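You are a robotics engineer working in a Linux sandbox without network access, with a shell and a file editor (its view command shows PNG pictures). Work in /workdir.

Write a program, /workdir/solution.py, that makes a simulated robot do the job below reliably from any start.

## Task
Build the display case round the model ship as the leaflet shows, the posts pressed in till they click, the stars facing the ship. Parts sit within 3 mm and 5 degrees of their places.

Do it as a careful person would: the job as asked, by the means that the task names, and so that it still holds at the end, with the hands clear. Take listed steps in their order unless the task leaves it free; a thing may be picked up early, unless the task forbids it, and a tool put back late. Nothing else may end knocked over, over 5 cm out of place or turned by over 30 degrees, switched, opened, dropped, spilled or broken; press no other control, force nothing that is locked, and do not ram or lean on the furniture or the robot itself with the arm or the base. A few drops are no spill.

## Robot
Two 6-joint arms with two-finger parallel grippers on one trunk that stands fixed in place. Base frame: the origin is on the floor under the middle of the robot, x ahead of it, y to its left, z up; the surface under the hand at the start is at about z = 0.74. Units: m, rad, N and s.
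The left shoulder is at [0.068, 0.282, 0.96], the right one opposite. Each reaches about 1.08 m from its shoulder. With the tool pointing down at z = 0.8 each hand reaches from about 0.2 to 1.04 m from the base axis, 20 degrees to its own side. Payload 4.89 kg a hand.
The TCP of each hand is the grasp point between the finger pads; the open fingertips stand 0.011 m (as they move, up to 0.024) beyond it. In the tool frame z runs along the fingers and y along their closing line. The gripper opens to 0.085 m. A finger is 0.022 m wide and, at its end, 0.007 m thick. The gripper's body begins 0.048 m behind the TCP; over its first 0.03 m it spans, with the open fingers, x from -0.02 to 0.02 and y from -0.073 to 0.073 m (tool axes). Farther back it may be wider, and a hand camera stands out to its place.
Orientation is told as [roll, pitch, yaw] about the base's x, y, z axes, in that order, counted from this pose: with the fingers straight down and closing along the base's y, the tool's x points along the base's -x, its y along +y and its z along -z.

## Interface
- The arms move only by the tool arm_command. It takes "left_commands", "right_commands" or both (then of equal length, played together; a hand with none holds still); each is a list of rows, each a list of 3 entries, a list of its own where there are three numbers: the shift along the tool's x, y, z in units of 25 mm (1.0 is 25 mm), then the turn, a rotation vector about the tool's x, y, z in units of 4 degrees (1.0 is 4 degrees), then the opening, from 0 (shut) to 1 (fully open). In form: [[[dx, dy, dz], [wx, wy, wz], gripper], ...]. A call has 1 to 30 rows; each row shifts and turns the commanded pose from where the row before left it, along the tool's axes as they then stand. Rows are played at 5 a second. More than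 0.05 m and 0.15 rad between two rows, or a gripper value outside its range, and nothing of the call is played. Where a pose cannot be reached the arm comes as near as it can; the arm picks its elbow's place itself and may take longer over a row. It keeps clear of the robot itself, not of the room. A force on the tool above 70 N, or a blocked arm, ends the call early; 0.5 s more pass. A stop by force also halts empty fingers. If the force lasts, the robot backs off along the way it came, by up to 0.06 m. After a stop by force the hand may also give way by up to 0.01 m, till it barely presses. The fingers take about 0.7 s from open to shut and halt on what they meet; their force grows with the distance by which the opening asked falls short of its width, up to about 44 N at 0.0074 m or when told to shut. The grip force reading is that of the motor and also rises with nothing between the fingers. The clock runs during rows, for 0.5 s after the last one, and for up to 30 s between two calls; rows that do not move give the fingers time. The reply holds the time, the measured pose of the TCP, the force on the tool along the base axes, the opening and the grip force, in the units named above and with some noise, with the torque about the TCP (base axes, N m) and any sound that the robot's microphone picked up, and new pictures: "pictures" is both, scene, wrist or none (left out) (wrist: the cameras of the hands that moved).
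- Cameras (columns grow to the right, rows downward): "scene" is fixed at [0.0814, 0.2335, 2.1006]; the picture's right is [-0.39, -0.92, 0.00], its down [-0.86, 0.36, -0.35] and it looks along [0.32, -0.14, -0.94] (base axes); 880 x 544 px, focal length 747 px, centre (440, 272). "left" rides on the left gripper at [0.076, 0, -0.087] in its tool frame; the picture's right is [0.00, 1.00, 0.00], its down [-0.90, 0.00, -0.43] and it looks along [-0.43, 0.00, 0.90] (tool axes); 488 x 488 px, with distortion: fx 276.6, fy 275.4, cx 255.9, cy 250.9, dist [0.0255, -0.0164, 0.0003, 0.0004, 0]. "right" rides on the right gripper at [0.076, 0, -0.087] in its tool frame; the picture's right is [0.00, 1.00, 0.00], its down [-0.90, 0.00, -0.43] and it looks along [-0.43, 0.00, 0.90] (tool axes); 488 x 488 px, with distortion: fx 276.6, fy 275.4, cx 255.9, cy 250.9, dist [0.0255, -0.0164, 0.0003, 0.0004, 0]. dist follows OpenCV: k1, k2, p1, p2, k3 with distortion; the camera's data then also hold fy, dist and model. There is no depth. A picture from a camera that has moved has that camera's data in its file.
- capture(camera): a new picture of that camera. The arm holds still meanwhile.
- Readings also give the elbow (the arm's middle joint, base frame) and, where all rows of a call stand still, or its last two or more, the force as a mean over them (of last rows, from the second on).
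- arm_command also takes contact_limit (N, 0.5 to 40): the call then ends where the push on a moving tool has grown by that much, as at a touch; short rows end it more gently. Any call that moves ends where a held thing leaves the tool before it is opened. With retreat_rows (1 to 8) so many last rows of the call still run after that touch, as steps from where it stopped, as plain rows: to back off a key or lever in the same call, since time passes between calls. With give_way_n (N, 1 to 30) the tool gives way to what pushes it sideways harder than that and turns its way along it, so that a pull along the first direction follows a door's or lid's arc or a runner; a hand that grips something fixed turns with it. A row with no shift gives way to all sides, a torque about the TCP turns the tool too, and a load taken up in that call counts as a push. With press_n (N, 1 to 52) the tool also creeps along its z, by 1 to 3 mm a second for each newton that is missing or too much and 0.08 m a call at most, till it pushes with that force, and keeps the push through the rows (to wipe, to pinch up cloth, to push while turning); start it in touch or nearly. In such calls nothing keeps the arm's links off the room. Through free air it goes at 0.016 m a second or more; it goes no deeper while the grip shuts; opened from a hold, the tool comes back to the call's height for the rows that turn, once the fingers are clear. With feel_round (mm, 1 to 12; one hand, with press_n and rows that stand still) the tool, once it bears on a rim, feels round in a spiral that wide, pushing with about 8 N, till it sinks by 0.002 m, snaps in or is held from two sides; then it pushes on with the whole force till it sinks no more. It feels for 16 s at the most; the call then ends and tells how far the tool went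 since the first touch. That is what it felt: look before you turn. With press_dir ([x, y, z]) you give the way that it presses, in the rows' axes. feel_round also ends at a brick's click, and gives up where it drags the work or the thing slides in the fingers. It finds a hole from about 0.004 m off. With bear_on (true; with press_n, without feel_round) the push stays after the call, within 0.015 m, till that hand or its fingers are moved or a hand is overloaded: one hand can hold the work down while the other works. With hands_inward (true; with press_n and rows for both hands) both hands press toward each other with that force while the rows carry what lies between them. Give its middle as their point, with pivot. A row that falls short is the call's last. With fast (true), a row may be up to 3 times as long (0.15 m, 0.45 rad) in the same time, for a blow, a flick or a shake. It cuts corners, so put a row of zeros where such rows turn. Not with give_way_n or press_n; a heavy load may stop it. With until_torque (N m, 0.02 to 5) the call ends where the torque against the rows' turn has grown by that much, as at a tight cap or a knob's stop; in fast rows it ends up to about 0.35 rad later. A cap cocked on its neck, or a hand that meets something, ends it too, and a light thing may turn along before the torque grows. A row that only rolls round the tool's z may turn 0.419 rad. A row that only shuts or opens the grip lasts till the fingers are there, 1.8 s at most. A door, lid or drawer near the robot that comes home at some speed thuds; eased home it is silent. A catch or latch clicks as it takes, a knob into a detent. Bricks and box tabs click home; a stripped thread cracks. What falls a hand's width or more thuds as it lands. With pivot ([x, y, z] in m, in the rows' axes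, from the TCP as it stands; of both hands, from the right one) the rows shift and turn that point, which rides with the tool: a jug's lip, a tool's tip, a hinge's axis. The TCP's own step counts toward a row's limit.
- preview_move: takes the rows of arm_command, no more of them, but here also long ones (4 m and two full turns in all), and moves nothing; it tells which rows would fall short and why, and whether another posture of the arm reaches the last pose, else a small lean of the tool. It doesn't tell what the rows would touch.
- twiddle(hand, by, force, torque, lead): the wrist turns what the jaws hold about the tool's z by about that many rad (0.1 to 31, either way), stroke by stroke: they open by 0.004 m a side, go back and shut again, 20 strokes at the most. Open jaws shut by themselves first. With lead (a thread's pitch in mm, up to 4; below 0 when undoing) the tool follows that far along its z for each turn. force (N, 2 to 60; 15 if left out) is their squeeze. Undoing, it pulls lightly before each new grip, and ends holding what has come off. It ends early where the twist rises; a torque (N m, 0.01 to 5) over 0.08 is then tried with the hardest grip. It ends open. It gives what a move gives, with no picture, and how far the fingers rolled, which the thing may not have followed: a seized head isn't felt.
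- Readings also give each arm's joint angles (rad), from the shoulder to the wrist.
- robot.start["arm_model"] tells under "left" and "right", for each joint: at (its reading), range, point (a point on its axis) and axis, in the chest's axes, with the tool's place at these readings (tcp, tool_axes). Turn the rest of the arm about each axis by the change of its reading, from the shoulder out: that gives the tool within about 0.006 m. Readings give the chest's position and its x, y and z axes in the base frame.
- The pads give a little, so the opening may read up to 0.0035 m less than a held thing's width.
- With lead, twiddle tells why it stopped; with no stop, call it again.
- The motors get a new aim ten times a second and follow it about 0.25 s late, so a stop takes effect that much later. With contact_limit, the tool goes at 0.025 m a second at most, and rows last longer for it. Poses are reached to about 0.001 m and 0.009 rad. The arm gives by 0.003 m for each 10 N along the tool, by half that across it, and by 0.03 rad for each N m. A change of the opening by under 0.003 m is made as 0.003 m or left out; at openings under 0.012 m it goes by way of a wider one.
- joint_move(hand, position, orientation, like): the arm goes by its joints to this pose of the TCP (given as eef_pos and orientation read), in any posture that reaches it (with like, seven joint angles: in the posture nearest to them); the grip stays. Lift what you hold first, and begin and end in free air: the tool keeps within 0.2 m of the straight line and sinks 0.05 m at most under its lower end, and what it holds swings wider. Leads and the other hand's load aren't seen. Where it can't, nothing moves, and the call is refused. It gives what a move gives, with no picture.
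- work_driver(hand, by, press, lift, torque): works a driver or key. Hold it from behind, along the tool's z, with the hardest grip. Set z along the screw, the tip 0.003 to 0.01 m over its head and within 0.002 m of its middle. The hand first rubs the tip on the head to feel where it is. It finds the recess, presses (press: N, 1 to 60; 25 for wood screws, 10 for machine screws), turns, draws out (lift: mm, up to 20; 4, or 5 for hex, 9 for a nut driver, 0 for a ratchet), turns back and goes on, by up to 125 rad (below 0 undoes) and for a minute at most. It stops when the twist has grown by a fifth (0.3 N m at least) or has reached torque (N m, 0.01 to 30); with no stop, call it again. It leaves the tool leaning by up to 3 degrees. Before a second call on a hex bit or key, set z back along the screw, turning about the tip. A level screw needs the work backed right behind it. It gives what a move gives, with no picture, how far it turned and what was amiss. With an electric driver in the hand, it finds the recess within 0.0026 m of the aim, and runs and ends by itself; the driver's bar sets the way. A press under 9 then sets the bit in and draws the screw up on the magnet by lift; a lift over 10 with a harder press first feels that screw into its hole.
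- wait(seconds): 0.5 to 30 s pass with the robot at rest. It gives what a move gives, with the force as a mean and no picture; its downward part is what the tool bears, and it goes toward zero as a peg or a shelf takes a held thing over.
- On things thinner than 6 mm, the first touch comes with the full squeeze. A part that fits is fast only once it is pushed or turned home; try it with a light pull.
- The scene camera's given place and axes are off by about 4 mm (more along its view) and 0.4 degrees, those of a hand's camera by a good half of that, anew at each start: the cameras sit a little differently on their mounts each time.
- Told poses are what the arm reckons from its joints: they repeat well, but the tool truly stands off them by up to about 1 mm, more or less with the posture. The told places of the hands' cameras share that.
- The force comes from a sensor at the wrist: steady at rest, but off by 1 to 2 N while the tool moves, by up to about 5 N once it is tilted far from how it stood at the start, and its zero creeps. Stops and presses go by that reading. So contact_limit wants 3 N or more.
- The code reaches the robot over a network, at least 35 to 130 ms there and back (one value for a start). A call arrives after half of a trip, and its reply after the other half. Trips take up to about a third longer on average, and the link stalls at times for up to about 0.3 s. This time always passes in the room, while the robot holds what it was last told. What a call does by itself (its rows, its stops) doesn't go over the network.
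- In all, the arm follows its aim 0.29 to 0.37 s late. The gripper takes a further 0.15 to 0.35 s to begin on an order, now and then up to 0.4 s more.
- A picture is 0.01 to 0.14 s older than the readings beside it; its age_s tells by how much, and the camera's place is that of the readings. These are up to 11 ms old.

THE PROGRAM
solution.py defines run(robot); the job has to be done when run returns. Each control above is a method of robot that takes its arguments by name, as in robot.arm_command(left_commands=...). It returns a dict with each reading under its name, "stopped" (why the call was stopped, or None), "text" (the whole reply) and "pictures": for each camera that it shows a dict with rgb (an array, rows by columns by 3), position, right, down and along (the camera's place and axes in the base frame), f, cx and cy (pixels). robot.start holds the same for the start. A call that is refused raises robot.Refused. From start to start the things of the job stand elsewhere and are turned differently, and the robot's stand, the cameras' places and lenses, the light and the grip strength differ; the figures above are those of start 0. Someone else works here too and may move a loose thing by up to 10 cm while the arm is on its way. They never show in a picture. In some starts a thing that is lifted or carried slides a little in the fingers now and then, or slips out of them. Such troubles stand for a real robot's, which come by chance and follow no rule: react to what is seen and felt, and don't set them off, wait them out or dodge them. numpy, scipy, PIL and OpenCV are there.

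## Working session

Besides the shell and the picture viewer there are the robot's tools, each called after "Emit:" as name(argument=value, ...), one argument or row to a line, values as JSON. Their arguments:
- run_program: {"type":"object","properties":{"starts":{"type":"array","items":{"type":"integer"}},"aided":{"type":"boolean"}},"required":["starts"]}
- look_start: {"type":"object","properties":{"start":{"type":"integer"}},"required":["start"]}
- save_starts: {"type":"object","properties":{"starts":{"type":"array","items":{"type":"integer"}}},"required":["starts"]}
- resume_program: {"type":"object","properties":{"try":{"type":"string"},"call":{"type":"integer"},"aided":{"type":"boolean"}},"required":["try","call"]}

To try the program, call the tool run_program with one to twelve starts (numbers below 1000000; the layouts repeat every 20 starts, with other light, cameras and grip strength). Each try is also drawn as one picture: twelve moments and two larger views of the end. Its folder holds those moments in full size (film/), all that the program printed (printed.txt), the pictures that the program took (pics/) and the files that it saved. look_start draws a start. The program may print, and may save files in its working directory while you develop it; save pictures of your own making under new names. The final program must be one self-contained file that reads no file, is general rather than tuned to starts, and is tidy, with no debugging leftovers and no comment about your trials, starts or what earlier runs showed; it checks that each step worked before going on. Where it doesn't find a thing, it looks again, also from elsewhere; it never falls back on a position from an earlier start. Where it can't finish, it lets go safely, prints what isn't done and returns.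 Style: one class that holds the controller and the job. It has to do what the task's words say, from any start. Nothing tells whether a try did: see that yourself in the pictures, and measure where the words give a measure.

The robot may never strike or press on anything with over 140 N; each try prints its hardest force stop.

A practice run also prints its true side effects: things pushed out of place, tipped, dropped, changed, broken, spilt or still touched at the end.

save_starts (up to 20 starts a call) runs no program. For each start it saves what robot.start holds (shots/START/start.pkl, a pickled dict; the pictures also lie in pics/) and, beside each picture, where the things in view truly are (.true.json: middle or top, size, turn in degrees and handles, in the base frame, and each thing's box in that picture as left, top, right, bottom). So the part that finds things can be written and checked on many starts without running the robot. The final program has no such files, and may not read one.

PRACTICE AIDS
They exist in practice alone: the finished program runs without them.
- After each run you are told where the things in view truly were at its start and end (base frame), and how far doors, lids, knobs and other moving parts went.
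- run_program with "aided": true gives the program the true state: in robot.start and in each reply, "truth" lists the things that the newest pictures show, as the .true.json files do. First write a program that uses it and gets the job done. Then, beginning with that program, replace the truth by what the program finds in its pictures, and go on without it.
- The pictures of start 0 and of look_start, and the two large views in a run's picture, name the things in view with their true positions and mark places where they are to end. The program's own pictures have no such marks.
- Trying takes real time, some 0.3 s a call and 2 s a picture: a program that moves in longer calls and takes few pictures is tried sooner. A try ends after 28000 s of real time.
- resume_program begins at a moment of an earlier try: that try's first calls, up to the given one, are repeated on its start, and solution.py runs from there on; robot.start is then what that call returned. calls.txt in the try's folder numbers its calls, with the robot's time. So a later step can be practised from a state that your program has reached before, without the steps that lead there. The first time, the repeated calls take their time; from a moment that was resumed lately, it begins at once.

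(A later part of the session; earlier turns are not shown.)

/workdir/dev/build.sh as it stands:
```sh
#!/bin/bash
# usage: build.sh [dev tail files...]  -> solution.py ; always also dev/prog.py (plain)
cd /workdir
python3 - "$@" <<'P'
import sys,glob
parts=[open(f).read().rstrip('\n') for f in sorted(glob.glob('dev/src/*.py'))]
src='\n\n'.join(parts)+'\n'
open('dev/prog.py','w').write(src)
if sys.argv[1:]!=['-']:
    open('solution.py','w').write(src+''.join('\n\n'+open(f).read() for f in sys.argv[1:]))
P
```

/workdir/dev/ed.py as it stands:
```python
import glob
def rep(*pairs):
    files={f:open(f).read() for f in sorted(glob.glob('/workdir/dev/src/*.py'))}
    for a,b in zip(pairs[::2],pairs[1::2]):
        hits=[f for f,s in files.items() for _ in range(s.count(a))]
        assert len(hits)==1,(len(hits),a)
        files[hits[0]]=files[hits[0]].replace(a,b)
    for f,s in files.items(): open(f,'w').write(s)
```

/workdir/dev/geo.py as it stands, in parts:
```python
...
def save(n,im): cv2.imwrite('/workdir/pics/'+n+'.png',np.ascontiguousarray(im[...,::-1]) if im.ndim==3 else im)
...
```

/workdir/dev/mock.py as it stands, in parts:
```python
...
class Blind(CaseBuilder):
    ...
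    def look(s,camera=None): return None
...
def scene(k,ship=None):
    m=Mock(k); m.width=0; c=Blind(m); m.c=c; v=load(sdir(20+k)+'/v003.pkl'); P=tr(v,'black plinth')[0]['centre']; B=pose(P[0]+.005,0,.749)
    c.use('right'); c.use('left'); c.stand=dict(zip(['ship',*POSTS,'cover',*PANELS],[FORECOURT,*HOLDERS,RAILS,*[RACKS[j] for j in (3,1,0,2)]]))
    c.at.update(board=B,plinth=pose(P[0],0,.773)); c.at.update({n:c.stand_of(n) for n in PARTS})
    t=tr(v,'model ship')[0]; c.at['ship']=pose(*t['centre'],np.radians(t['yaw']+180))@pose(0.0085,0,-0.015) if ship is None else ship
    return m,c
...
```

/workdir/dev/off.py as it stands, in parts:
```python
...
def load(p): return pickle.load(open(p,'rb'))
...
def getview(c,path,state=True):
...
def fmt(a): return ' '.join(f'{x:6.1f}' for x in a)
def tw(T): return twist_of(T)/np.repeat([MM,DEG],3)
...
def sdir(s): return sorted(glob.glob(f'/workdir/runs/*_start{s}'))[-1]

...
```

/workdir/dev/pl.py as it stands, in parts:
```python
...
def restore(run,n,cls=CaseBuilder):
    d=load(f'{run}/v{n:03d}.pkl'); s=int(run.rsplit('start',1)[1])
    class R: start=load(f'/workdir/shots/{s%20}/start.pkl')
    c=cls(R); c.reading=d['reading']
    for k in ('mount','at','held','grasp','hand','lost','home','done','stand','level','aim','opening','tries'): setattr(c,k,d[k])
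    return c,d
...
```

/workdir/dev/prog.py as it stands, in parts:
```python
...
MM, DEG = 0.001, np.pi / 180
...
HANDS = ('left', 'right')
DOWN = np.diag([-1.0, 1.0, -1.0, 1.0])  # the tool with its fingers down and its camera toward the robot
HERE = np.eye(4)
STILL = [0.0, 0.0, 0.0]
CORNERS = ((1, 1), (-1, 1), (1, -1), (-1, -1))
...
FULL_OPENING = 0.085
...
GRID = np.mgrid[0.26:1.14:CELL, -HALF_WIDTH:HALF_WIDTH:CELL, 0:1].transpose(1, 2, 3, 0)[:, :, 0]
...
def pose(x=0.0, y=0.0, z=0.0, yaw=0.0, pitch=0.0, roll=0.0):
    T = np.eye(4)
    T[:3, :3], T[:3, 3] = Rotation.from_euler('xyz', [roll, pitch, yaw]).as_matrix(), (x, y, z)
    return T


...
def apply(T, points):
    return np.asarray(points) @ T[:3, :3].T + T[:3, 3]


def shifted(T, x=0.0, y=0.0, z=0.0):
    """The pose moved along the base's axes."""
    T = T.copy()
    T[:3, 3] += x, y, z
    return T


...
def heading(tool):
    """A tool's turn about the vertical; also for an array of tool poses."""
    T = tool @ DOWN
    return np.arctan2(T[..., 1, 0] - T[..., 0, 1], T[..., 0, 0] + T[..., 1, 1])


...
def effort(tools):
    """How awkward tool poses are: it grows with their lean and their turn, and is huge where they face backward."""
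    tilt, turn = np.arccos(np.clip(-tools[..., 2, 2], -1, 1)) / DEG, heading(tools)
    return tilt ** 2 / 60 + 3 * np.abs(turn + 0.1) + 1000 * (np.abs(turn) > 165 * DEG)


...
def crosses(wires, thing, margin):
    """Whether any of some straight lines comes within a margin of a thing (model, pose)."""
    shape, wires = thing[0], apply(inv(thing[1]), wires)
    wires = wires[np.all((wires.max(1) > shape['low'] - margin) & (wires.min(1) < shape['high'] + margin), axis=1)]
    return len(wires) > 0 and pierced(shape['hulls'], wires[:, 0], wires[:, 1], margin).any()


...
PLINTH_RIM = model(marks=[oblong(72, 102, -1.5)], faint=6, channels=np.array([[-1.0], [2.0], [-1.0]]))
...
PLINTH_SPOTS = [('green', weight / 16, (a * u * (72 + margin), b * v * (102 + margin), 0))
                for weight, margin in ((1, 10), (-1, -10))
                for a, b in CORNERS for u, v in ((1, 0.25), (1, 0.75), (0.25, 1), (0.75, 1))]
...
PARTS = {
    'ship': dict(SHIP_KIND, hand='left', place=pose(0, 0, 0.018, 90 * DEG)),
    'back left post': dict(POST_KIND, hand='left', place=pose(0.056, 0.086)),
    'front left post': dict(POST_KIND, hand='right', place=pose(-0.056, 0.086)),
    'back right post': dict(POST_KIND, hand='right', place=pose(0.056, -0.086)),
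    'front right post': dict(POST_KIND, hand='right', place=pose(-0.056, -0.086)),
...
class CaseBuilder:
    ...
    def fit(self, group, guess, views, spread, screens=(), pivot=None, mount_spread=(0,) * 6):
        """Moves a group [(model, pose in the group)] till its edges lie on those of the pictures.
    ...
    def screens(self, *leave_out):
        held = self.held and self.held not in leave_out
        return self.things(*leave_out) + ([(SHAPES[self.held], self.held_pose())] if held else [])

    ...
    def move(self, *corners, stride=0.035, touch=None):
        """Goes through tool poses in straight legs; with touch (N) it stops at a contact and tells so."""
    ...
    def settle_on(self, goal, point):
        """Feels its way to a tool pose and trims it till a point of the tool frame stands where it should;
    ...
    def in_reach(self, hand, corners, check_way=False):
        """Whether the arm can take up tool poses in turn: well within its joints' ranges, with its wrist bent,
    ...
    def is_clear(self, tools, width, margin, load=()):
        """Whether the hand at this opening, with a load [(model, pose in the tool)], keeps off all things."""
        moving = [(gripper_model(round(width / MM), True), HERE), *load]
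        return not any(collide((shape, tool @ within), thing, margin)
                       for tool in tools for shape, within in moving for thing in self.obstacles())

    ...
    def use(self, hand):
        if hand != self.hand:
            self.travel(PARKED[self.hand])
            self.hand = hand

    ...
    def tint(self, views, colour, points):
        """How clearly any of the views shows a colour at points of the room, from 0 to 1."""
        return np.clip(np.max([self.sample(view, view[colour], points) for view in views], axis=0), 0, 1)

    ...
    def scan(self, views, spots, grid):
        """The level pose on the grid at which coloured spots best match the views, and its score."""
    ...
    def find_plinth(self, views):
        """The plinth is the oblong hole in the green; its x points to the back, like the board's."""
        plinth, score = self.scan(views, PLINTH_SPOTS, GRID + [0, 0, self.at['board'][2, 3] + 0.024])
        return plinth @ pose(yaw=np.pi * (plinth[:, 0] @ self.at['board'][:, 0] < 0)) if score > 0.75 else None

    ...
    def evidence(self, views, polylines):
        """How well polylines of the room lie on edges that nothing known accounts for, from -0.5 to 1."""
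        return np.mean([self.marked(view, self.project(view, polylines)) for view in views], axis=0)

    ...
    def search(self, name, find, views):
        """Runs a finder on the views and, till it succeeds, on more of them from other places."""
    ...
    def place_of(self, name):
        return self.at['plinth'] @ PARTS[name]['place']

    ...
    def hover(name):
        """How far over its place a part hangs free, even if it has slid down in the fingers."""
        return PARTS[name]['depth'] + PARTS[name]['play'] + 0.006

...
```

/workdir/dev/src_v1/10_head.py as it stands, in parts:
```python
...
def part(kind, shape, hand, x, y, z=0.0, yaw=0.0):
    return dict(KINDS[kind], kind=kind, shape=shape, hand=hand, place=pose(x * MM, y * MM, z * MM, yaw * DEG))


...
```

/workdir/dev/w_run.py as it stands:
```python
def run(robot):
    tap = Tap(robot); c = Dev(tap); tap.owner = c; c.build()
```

View /workdir/pics/a.png

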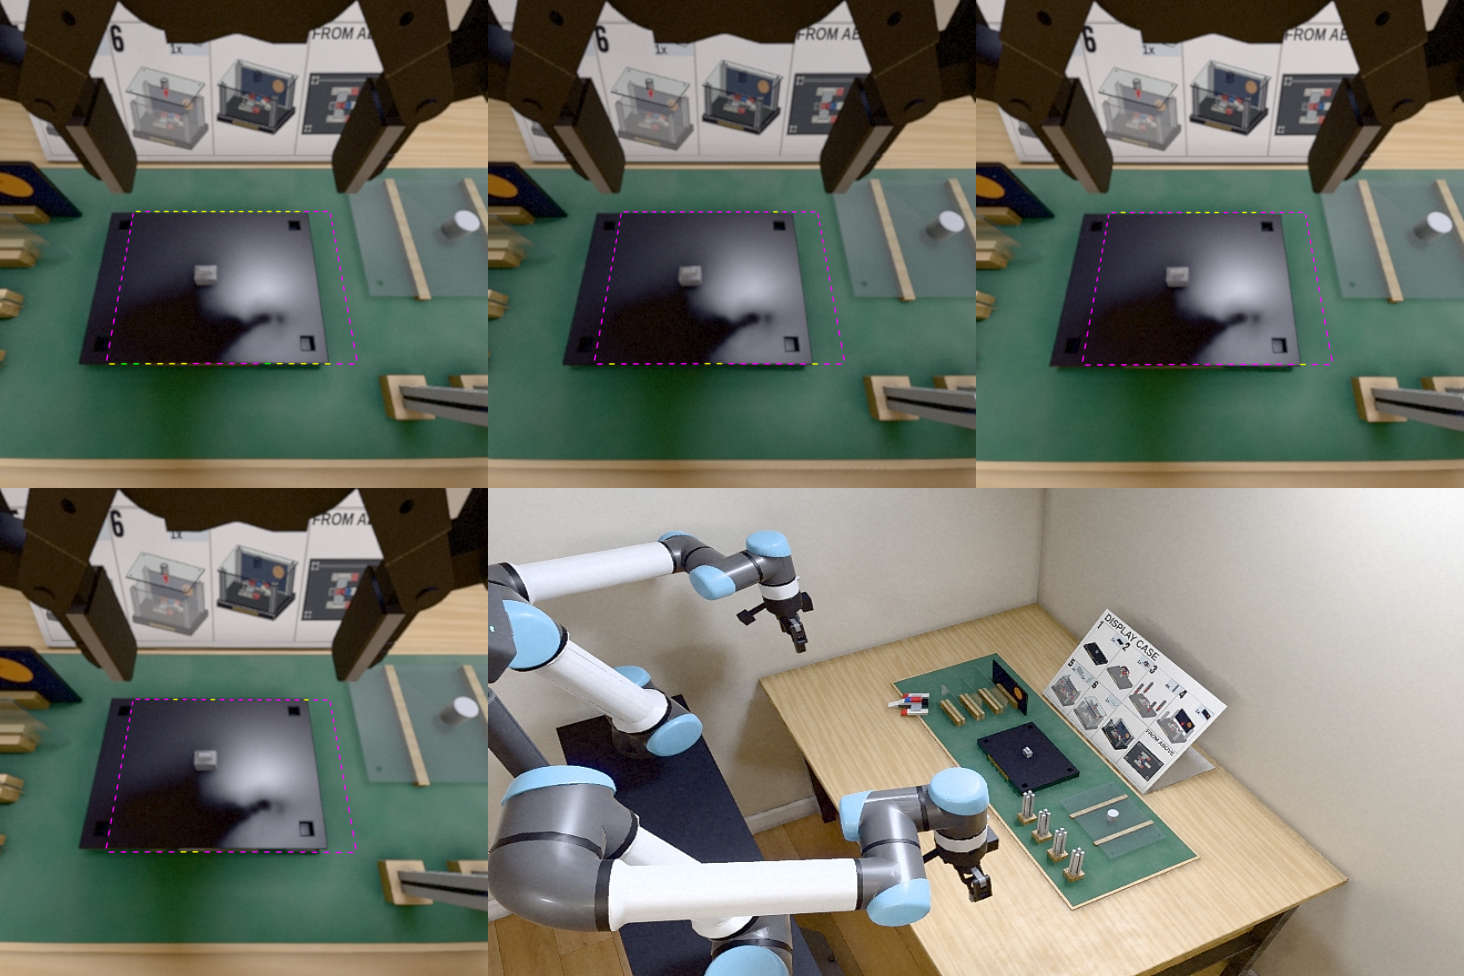

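```bash
cd /workdir/dev; cat > t11.py <<'E'
from pl import *
run=sdir(186); c,d=restore(run,4); c.mount=load(run+'/v001.pkl')['mount']
vs=[getview(c,f'{run}/v{n:03d}.pkl',False) for n in (1,2,3)]
g=GRID+[0,0,0.775]
maps=[np.uint8(255*c.tint(v,'green',g))[::-1,::-1] for v in ([vs[0]],[vs[1]],[vs[2]],vs)]
m=np.hstack([np.vstack(maps[:2]),np.vstack(maps[2:])]); m=cv2.cvtColor(cv2.resize(m,(976,715)),cv2.COLOR_GRAY2RGB)
save('a',np.vstack([m,np.hstack([gam(v['rgb'],.7)[::-1,::-1] for v in vs[1:]])]))
for v in ([vs[0]],[vs[1]],[vs[2]],vs): T,s=c.scan(v,PLINTH_SPOTS,g); print(fmt(tw(T)),s)
E
OMP_NUM_THREADS=1 python3 t11.py
```

```text
 770.0  -24.0  775.0    0.0    0.0    0.0 0.91440904
 752.0  177.0  775.0   -0.0   -0.0 -180.0 0.38585433
 707.0 -255.0  775.0    0.0    0.0   12.0 0.31010962
 770.0  -24.0  775.0    0.0    0.0    0.0 0.91440976
```

View /workdir/pics/a.png

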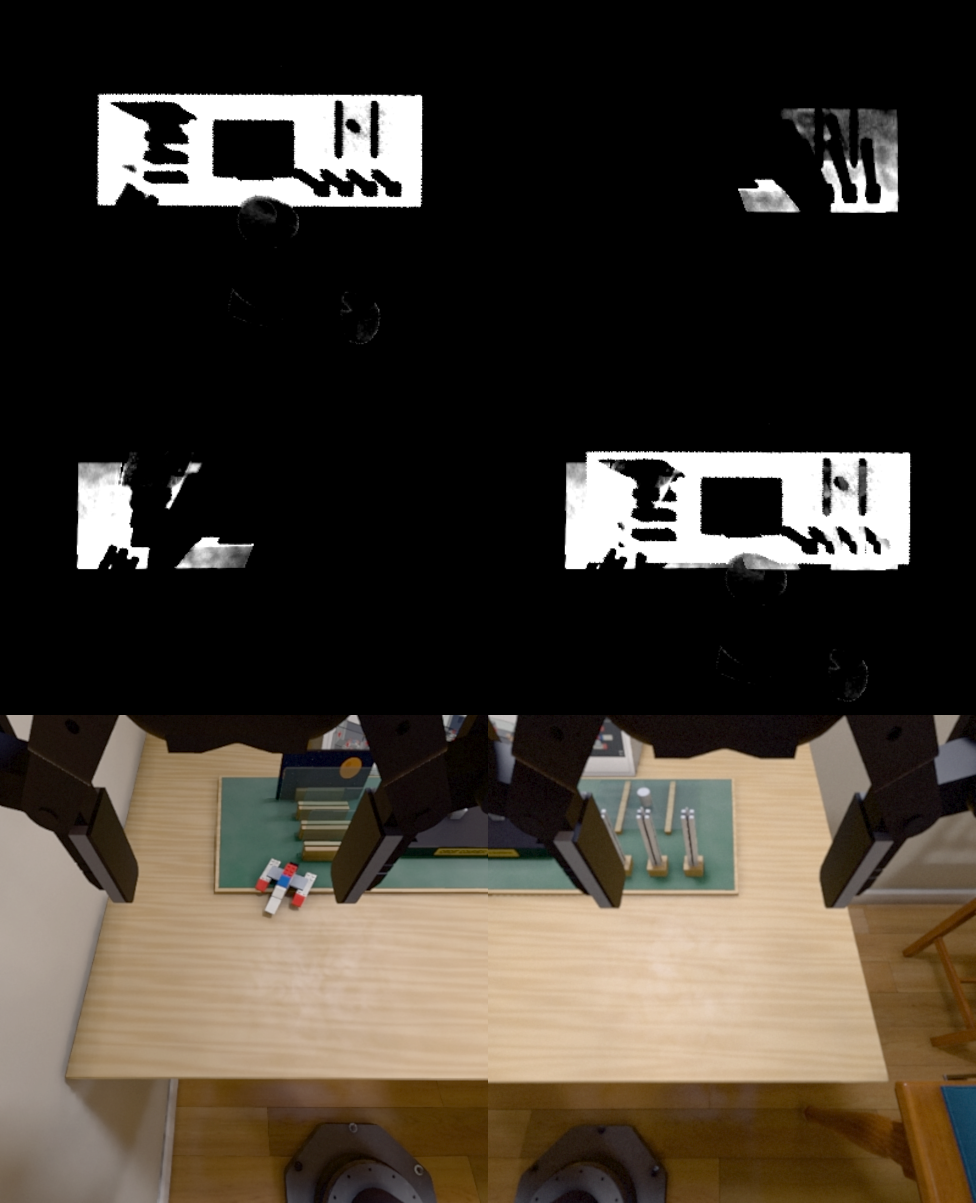

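```bash
cd /workdir/dev; cat > t12.py <<'E'
from pl import *
for run in sorted(glob.glob('/workdir/runs/01[6-9]_*')+glob.glob('/workdir/runs/023_*')):
    try: c,d=restore(run,4)
    except Exception as e: continue
    v=getview(c,f'{run}/v004.pkl',False)
    T,s=c.scan([v],PLINTH_SPOTS,GRID+[0,0,c.at['board'][2,3]+.024])
    print(run[-12:],fmt(tw(c.at['plinth'])[[0,1,5]]),'|',fmt(tw(T)[[0,1,5]]),'%.2f'%s)
E
OMP_NUM_THREADS=1 python3 t12.py; python3 - <<'E'
import pickle
for n in range(26,34):
    d=pickle.load(open(f'/workdir/runs/023_start192/v{n:03d}.pkl','rb'))
    print(n,d['t'],d['calls'],d['hand'],[round(x,3) for x in d['carrier'][:3,3]],[round(x,2) for x in d['carrier'][:3,2]],[(t['name'][:7],t['centre'],t['yaw']) for t in d['truth'] if t['name'] in('black plinth','starry panel')])
E
```

```text
016_start140  620.0    3.0    0.0 |  620.0   -3.0 -180.0 0.97
016_start141  770.0   -6.0    0.0 |  767.0   -3.0    0.0 0.99
016_start142  713.0   -3.0    0.0 |  722.0    0.0 -180.0 1.00
016_start143  623.0    3.0    0.0 |  623.0   -6.0    0.0 0.98
016_start146  761.0    0.0    0.0 |  773.0   -3.0 -180.0 0.99
016_start147  785.0    0.0    0.0 |  776.0    0.0 -180.0 0.99
016_start149  773.0    0.0    0.0 |  773.0    0.0 -180.0 0.99
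016_start150  773.0    6.0    0.0 |  773.0    0.0 -180.0 0.98
016_start153  764.0   -3.0    0.0 |  773.0    0.0 -180.0 0.99
016_start154  614.0    3.0    0.0 |  620.0   -3.0    0.0 1.00
017_start203  623.0    0.0    0.0 |  623.0   -3.0 -180.0 0.99
017_start204  719.0    0.0    0.0 |  722.0   -3.0 -180.0 0.99
017_start205  719.0    0.0    0.0 |  722.0    0.0 -180.0 0.98
017_start206  776.0    3.0    0.0 |  773.0   -6.0    0.0 0.99
017_start208  668.0    3.0    0.0 |  671.0    0.0    0.0 0.99
017_start210  773.0   -3.0    0.0 |  770.0    3.0 -180.0 1.00
017_start211  767.0    0.0    0.0 |  773.0    0.0    0.0 0.99
017_start212  764.0    0.0    0.0 |  770.0    0.0 -180.0 0.98
017_start213  764.0   -3.0    0.0 |  770.0    0.0    0.0 0.94
017_start215  674.0    6.0    0.0 |  671.0    0.0 -180.0 1.00
017_start217  620.0    3.0    0.0 |  620.0    0.0 -180.0 1.00
017_start219  620.0   -3.0    0.0 |  620.0    0.0    0.0 0.99
018_start160  623.0    0.0    0.0 |  620.0   -6.0 -180.0 1.00
018_start162  716.0    3.0    0.0 |  722.0    0.0 -180.0 0.99
018_start169  770.0    3.0    0.0 |  773.0    0.0 -180.0 0.99
018_start176  665.0    6.0    0.0 |  671.0    0.0 -180.0 0.98
019_start140  620.0    3.0    0.0 |  620.0   -3.0 -180.0 0.97
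019_start142  713.0   -3.0    0.0 |  722.0    0.0 -180.0 1.00
019_start143  623.0    3.0    0.0 |  623.0   -3.0 -180.0 0.98
019_start146  758.0    0.0    0.0 |  770.0   -3.0 -180.0 1.00
019_start149  773.0    0.0    0.0 |  773.0    0.0    0.0 0.99
019_start154  614.0    3.0    0.0 |  620.0   -3.0    0.0 0.99
019_start180  623.0    0.0    0.0 |  620.0    0.0    0.0 1.00
019_start181  779.0    3.0    0.0 |  773.0   -3.0 -180.0 1.00
019_start187  779.0   -3.0    0.0 |  773.0    0.0    0.0 0.96
019_start190  767.0    3.0    0.0 |  770.0    3.0 -180.0 0.98
023_start143  626.0    0.0    0.0 |  623.0   -3.0    0.0 0.99
023_start154  617.0    0.0    0.0 |  620.0   -3.0    0.0 1.00
023_start180  620.0    0.0    0.0 |  620.0    0.0 -180.0 1.00
023_start182  722.0    0.0    0.0 |  722.0    0.0 -180.0 1.00
023_start183  620.0   -3.0    0.0 |  620.0    0.0 -180.0 1.00
023_start184  722.0   -6.0    0.0 |  722.0   -3.0    0.0 0.99
023_start185  728.0    0.0    0.0 |  719.0    0.0 -180.0 1.00
023_start186  773.0  -24.0    0.0 |  770.0   -3.0    0.0 0.99
023_start188  671.0   -3.0    0.0 |  668.0   -3.0    0.0 0.99
023_start189  770.0   12.0    0.0 |  773.0    0.0 -180.0 0.99
023_start191  773.0    0.0    0.0 |  773.0    0.0 -180.0 1.00
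023_start192  782.0   -3.0    0.0 |  773.0    0.0 -180.0 0.99
26 183.2 84 left [np.float64(0.799), np.float64(0.086), np.float64(0.949)] [np.float64(-0.0), np.float64(-0.0), np.float64(-1.0)] [('starry ', [0.853, 0.225, 0.794], -90.0), ('black p', [0.773, 0.0, 0.774], -90.0)]
27 196.0 86 left [np.float64(0.832), np.float64(0.145), np.float64(0.876)] [np.float64(0.0), np.float64(0.0), np.float64(-1.0)] [('starry ', [0.853, 0.225, 0.794], -90.0), ('black p', [0.773, 0.0, 0.774], -90.0)]
28 200.6 88 left [np.float64(0.832), np.float64(0.145), np.float64(0.876)] [np.float64(0.0), np.float64(0.0), np.float64(-1.0)] [('starry ', [0.853, 0.225, 0.794], -90.0), ('black p', [0.773, 0.0, 0.774], -90.0)]
29 205.3 90 left [np.float64(0.832), np.float64(0.144), np.float64(0.875)] [np.float64(0.0), np.float64(-0.0), np.float64(-1.0)] [('starry ', [0.853, 0.225, 0.794], -90.0), ('black p', [0.773, 0.0, 0.774], -90.0)]
30 209.8 92 left [np.float64(0.832), np.float64(0.145), np.float64(0.845)] [np.float64(-0.0), np.float64(-0.0), np.float64(-1.0)] [('starry ', [0.853, 0.225, 0.794], -90.0), ('black p', [0.773, 0.0, 0.774], -90.0)]
31 235.5 96 left [np.float64(0.83), np.float64(0.106), np.float64(0.855)] [np.float64(-0.0), np.float64(-0.04), np.float64(-1.0)] [('starry ', [0.878, 0.221, 0.794], -95.0), ('black p', [0.776, 0.001, 0.774], -94.0)]
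32 243.5 99 left [np.float64(0.808), np.float64(0.093), np.float64(0.95)] [np.float64(-0.0), np.float64(0.0), np.float64(-1.0)] [('starry ', [0.878, 0.221, 0.794], -95.0), ('black p', [0.776, 0.001, 0.774], -94.0)]
33 246.7 101 left [np.float64(0.778), np.float64(0.192), np.float64(0.95)] [np.float64(0.0), np.float64(0.0), np.float64(-1.0)] [('starry ', [0.878, 0.221, 0.794], -95.0), ('black p', [0.776, 0.001, 0.774], -94.0)]
```

```bash
cd /workdir/dev; export PYTHONPATH=/workdir/dev; python3 - <<'E'
from ed import rep
rep('''        rim = [(PLINTH_RIM, HERE)]
        self.at['plinth'], support = self.fit(rim, self.at['plinth'], [self.look()], (9, 9, 0, 0, 0, 3),
                                              mount_spread=(0, 0, 7, 0, 0, 0))
        if support < 0.7:
            raise RuntimeError('the plinth is not where it was')
''','''        rim, views = [(PLINTH_RIM, HERE)], [self.look()]
        guess = self.search('plinth', self.find_plinth, views)
        self.at['plinth'], support = self.fit(rim, guess, views, (5, 5, 0, 0, 0, 3), mount_spread=(0, 0, 7, 0, 0, 0))
        if support < 0.7:
            raise RuntimeError('the plinth is not where it was')
''',
'''        while len(views) < 3 or (found := find(views)) is None:
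''','''        while not views or (found := find(views)) is None:
''',
'''                if self.is_clear([tool], FULL_OPENING, 0.01) and self.in_reach(self.hand, [shifted(tool, z=0.02), tool]):
''','''                if (all(self.is_clear([tool], width, 0.01) for width in (0, 0.04, FULL_OPENING))
                        and self.in_reach(self.hand, [shifted(tool, z=0.02), tool])):
''',
'''        part = PARTS[name]
        top = self.place_of(name)''','''        part = PARTS[name]
        self.use(part['hand'])
        top = self.place_of(name)''',
'''spare = 0.03 / self.fumbles''','''spare = 0.036 / self.fumbles''')
E
./build.sh -; cat > t13.py <<'E'
from mock import *
for k in (1,6,9,10,11,12,13,18):
    m,c=scene(k); n='starry panel'; h=PARTS[n]['holds'][1]; T=c.at[n]@h[np.argmin(PARTS[n]['holds'][0]+effort(c.at[n]@h))]
    top=max(z for z in np.arange(0.1,0.3,0.002) if c.in_reach('left',[T,shifted(T,z=z)]))
    P=c.place_of(n)@inv(c.at[n])@T; top2=max(z for z in np.arange(0.1,0.3,0.002) if c.in_reach('left',[P,shifted(P,z=z)]))
    print(k,T[:3,3].round(3),round(top,3),round(top2,3),m.start['chest position'])
E
OMP_NUM_THREADS=1 python3 t13.py
```

```text
Traceback (most recent call last):
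  File "/workdir/dev/t13.py", line 1, in <module>
    from mock import *
  File "/workdir/dev/mock.py", line 2, in <module>
    from off import *
  File "/workdir/dev/off.py", line 3, in <module>
    import pickle, glob, numpy as np, cv2
ModuleNotFoundError: No module named 'cv2'
```

```bash
cd /workdir/dev; python3 - <<'E'
from ed import rep
rep('''        guess = self.search('plinth', self.find_plinth, views)
        self.at['plinth'], support = self.fit(rim, guess, views, (5, 5, 0, 0, 0, 3), mount_spread=(0, 0, 7, 0, 0, 0))
        if support < 0.7:
''','''        guess, support = self.find_plinth(views), 0
        if guess is not None:
            self.at['plinth'], support = self.fit(rim, guess, views, (5, 5, 0, 0, 0, 3), mount_spread=(0, 0, 7, 0, 0, 0))
        if support < 0.7:
''',
'''        while not views or (found := find(views)) is None:
''','''        while len(views) < 3 or (found := find(views)) is None:
''')
E
./build.sh -; OMP_NUM_THREADS=1 python3 t13.py
```

```text
1 [0.853 0.225 0.825] 0.298 0.148 [-0.0001, 0.0001, 0.9601]
6 [0.853 0.225 0.825] 0.298 0.148 [-0.0, 0.0, 0.9599]
9 [0.853 0.225 0.825] 0.298 0.148 [-0.0001, 0.0001, 0.9601]
10 [0.853 0.225 0.825] 0.298 0.148 [-0.0, -0.0001, 0.9601]
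11 [0.853 0.225 0.825] 0.298 0.148 [0.0, 0.0, 0.9601]
12 [0.853 0.225 0.825] 0.298 0.148 [-0.0001, 0.0001, 0.96]
13 [0.853 0.225 0.825] 0.298 0.148 [-0.0, 0.0002, 0.9601]
18 [0.853 0.225 0.825] 0.298 0.148 [-0.0001, 0.0001, 0.96]
```

```bash
cd /workdir/dev; python3 - <<'E'
from ed import rep
rep("spare = 0.036 / self.fumbles","spare = 0.03 / self.fumbles",
"holds[hold], 0.004) is not None","holds[hold], 0.012) is not None")
E
./build.sh -; awk 'length>120{print FILENAME": "FNR": "length": "$0}' src/*.py; python3 -m pyflakes prog.py 2>&1 | head
```

```text
src/10_head.py: 182: 124:     return any(crosses(apply(T, shape['wires']), other, margin) for (shape, T), other in ((first, second), (second, first)))
src/20_see.py: 129: 121:         for scales, width in (((1, 0.5, 0.25, 0.1), 0), ((0.5, 0.2, 0.08), 0), ((), 1.5), ((), 1), ((), 0.7), ((), 0.7)):
src/40_find.py: 78: 122:         """Marks in a view, by direction, the straight edges that nothing known accounts for; gives rays to their ends."""
src/40_find.py: 113: 121:             merit += list(self.evidence(views, np.linspace(*ends[keep].swapaxes(0, 1), 8, axis=1)) * length[keep] ** 0.5)
src/40_find.py: 131: 122:         spot[each, axis] = self.random.uniform(-1, 1, count) * (np.maximum(half[axis] - norm(run, axis=1) / 2, 0) + 0.004)
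src/40_find.py: 147: 125:         wires = np.unique([(np.roll((0, *corner), k) * (half > 0.002) + np.outer(np.linspace(-1, 1, 7), np.eye(3)[k])) * half
src/40_find.py: 214: 121:             self.at['plinth'], support = self.fit(rim, guess, views, (5, 5, 0, 0, 0, 3), mount_spread=(0, 0, 7, 0, 0, 0))
src/40_find.py: 275: 127:         plinth, support = self.fit(group, self.at['plinth'], [view], (2, 2, 0, 0, 0, 1), self.screens('plinth', *posts), pivot)
src/50_job.py: 24: 129:                 and self.in_reach(hand, [tool, *(shifted(T, z=spare) for T in [shifted(tool, z=self.hover(name)), *tools[2:]])]))
src/50_job.py: 40: 130:         costs = np.add.outer([30.0 * (hand != part['hand']) for hand in HANDS], costs + effort(tools) + np.array(onward)[:, None])
src/50_job.py: 65: 124:         if self.settle_on(tool @ pose(z=-0.045), STILL) or self.move(self.aim[hand] @ pose(z=0.045), stride=0.005, touch=5):
src/50_job.py: 163: 130:         tool = min((top @ pose(yaw=k * np.pi / 2) @ DOWN for k in range(4)), key=lambda T: abs(heading(T) - heading(self.tool())))
python3.13: No module named pyflakes
```

```bash
cd /workdir/dev; python3 - <<'E'
from ed import rep
rep('''    return any(crosses(apply(T, shape['wires']), other, margin) for (shape, T), other in ((first, second), (second, first)))
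''','''    return any(crosses(apply(T, shape['wires']), other, margin)
               for (shape, T), other in ((first, second), (second, first)))
''',
'''        for scales, width in (((1, 0.5, 0.25, 0.1), 0), ((0.5, 0.2, 0.08), 0), ((), 1.5), ((), 1), ((), 0.7), ((), 0.7)):
''','''        for scales, width in FIT_ROUNDS:
''',
'''ATTEMPTS = 14
''','''# A fit begins with random trials at these scales and ends with least squares on edges within these widths (pixels).
FIT_ROUNDS = [((1, 0.5, 0.25, 0.1), 0), ((0.5, 0.2, 0.08), 0), ((), 1.5), ((), 1), ((), 0.7), ((), 0.7)]
ATTEMPTS = 14
''',
'''"""Marks in a view, by direction, the straight edges that nothing known accounts for; gives rays to their ends."""''',
'''"""Marks, by direction, a view's straight edges that nothing known accounts for; gives rays to their ends."""''',
'''            lines += list(ends[keep])
            merit += list(self.evidence(views, np.linspace(*ends[keep].swapaxes(0, 1), 8, axis=1)) * length[keep] ** 0.5)
''','''            polylines = np.linspace(ends[keep, 0], ends[keep, 1], 8, axis=1)
            lines += list(ends[keep])
            merit += list(self.evidence(views, polylines) * length[keep] ** 0.5)
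''',
'''        spot[each, axis] = self.random.uniform(-1, 1, count) * (np.maximum(half[axis] - norm(run, axis=1) / 2, 0) + 0.004)
''','''        play = np.maximum(half[axis] - norm(run, axis=1) / 2, 0) + 0.004
        spot[each, axis] = self.random.uniform(-play, play)
''',
'''        wires = np.unique([(np.roll((0, *corner), k) * (half > 0.002) + np.outer(np.linspace(-1, 1, 7), np.eye(3)[k])) * half
                           for k in np.flatnonzero(half > 0.02) for corner in CORNERS], axis=0)
''','''        wires = np.unique([np.roll((0, *corner), k) * (half > 0.002) + np.outer(np.linspace(-1, 1, 7), np.eye(3)[k])
                           for k in np.flatnonzero(half > 0.02) for corner in CORNERS], axis=0) * half
''',
'''            self.at['plinth'], support = self.fit(rim, guess, views, (5, 5, 0, 0, 0, 3), mount_spread=(0, 0, 7, 0, 0, 0))
''','''            self.at['plinth'], support = self.fit(rim, guess, views, (5, 5, 0, 0, 0, 3),
                                                  mount_spread=(0, 0, 7, 0, 0, 0))
''',
'''        plinth, support = self.fit(group, self.at['plinth'], [view], (2, 2, 0, 0, 0, 1), self.screens('plinth', *posts), pivot)
''','''        screens = self.screens('plinth', *posts)
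        plinth, support = self.fit(group, self.at['plinth'], [view], (2, 2, 0, 0, 0, 1), screens, pivot)
''',
'''        return (self.is_clear(tools, PARTS[name]['opening'], 0.5 * MM)
                and self.in_reach(hand, [tool, *(shifted(T, z=spare) for T in [shifted(tool, z=self.hover(name)), *tools[2:]])]))
''','''        raised = [shifted(T, z=spare) for T in [shifted(tool, z=self.hover(name)), *tools[2:]]]
        return self.is_clear(tools, PARTS[name]['opening'], 0.5 * MM) and self.in_reach(hand, [tool, *raised])
''',
'''        costs = np.add.outer([30.0 * (hand != part['hand']) for hand in HANDS], costs + effort(tools) + np.array(onward)[:, None])
''','''        costs = costs + effort(tools) + np.array(onward)[:, None]
        costs = np.add.outer([30.0 * (hand != part['hand']) for hand in HANDS], costs)
''',
'''        if self.settle_on(tool @ pose(z=-0.045), STILL) or self.move(self.aim[hand] @ pose(z=0.045), stride=0.005, touch=5):
''','''        if (self.settle_on(tool @ pose(z=-0.045), STILL)
                or self.move(self.aim[hand] @ pose(z=0.045), stride=0.005, touch=5)):
''',
'''        tool = min((top @ pose(yaw=k * np.pi / 2) @ DOWN for k in range(4)), key=lambda T: abs(heading(T) - heading(self.tool())))
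''','''        tools = top @ QUARTER_TURNS @ DOWN
        tool = tools[np.abs(heading(tools) - heading(self.tool())).argmin()]
''',
'''turns=[pose(yaw=k * np.pi / 2) for k in range(4)],
    width=0.016, opening=0.026, looks=[(0, 0, -0.055)],
''','''turns=QUARTER_TURNS, width=0.016, opening=0.026, looks=[(0, 0, -0.055)],
''',
'''HALF_TURN = pose(yaw=np.pi)
''','''HALF_TURN = pose(yaw=np.pi)
QUARTER_TURNS = [pose(yaw=k * np.pi / 2) for k in range(4)]
''',
'''        self.random = np.random.default_rng(0)
''','''        self.random = np.random.default_rng(0)
''')
E
./build.sh dev/w_log.py dev/w_run.py; awk 'length>120{print FILENAME": "FNR": "length}' src/*.py; OMP_NUM_THREADS=1 python3 mock.py 1 | cut -c1-700; sed -n 345,362p prog.py
```

```text
1 [0.662 0.339] ('take l [0 0] -98', 'put l [0 0] 90', 'take l [0 0] -0', 'put l [0 0] -0', 'take r [0 0] -0', 'put r [0 0] -0', 'take r [0 0] -0', 'put r [0 0] -0', 'take r [0 0] -0', 'put r [0 0] -0', 'take l [0 0] -90', 'put l [0 0] -90', 'take l [0 0] -90', 'put l [0 0] 0', 'take l [0 0] -90', 'put l [0 0] 0', 'take l [0 0] -90', 'put l [0 0] -90', 'take r [0 0] -0', 'put r [0 0] -0')  10 rows 878 ik 0.0001 5.4s
3 [0.639 0.436] ('take l [0 0] -24', 'put l [0 0] 90')  1 rows 120 ik 0.0001 0.9s
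5 [0.891 0.457] ('take l [ 7 -4] 56', 'put l [-8  0] -90')  1 rows 135 ik 0.0001 1.2s
7 [0.628 0.098] ('take l [0 0] 46', 'put l [0 0] 90')  1 rows 104 ik 0.0001 0.4s
9 [0.69  0.381] ('take l [0 0] -13', 'put l [0 0] -90')  1 rows 119 ik 0.0000 1.1s
11 [0.764 0.501] ('take l [15  6] -67', 'put l [16  0] -90')  1 rows 132 ik 0.0001 1.7s
13 [0.685 0.358] ('take l [0 0] 61', 'put l [0 0] 90')  1 rows 119 ik 0.0000 1.1s
15 [0.664 0.436] ('take l [0 0] -77', 'put l [0 0] -90')  1 rows 127 ik 0.0001 0.8s
17 [0.603 0.455] ('take l [  1 -16] 5', 'put l [16  0] 90')  1 rows 119 ik 0.0001 1.1s
19 [0.688 0.439] ('take l [6 5] -48', 'put l [8 0] -90')  1 rows 123 ik 0.0001 0.9s
        self.at = {}  # poses of the things found, but for the held one
        self.lost = {}  # last poses of the things that have to be searched for
        self.sightings = {}  # close views of the parts that were found again
        self.stand = {}  # where each part can be set down, in the board's frame
        self.home = set()  # the parts that were heard or felt to go home
        self.done = set()  # those that were also seen in their places
        self.fumbles = 0  # how often in a row a part could not be taken
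        self.tries = 0  # how often the held part has been brought to its place
        self.clicked = False
        self.random = np.random.default_rng(0)

    # ----- Pictures and model fitting -----

    @staticmethod
    def told_camera(picture):
        T = np.eye(4)
        T[:3, :3] = Rotation.from_matrix(np.c_[picture['right'], picture['down'], picture['along']]).as_matrix()
        T[:3, 3] = picture['position']
```

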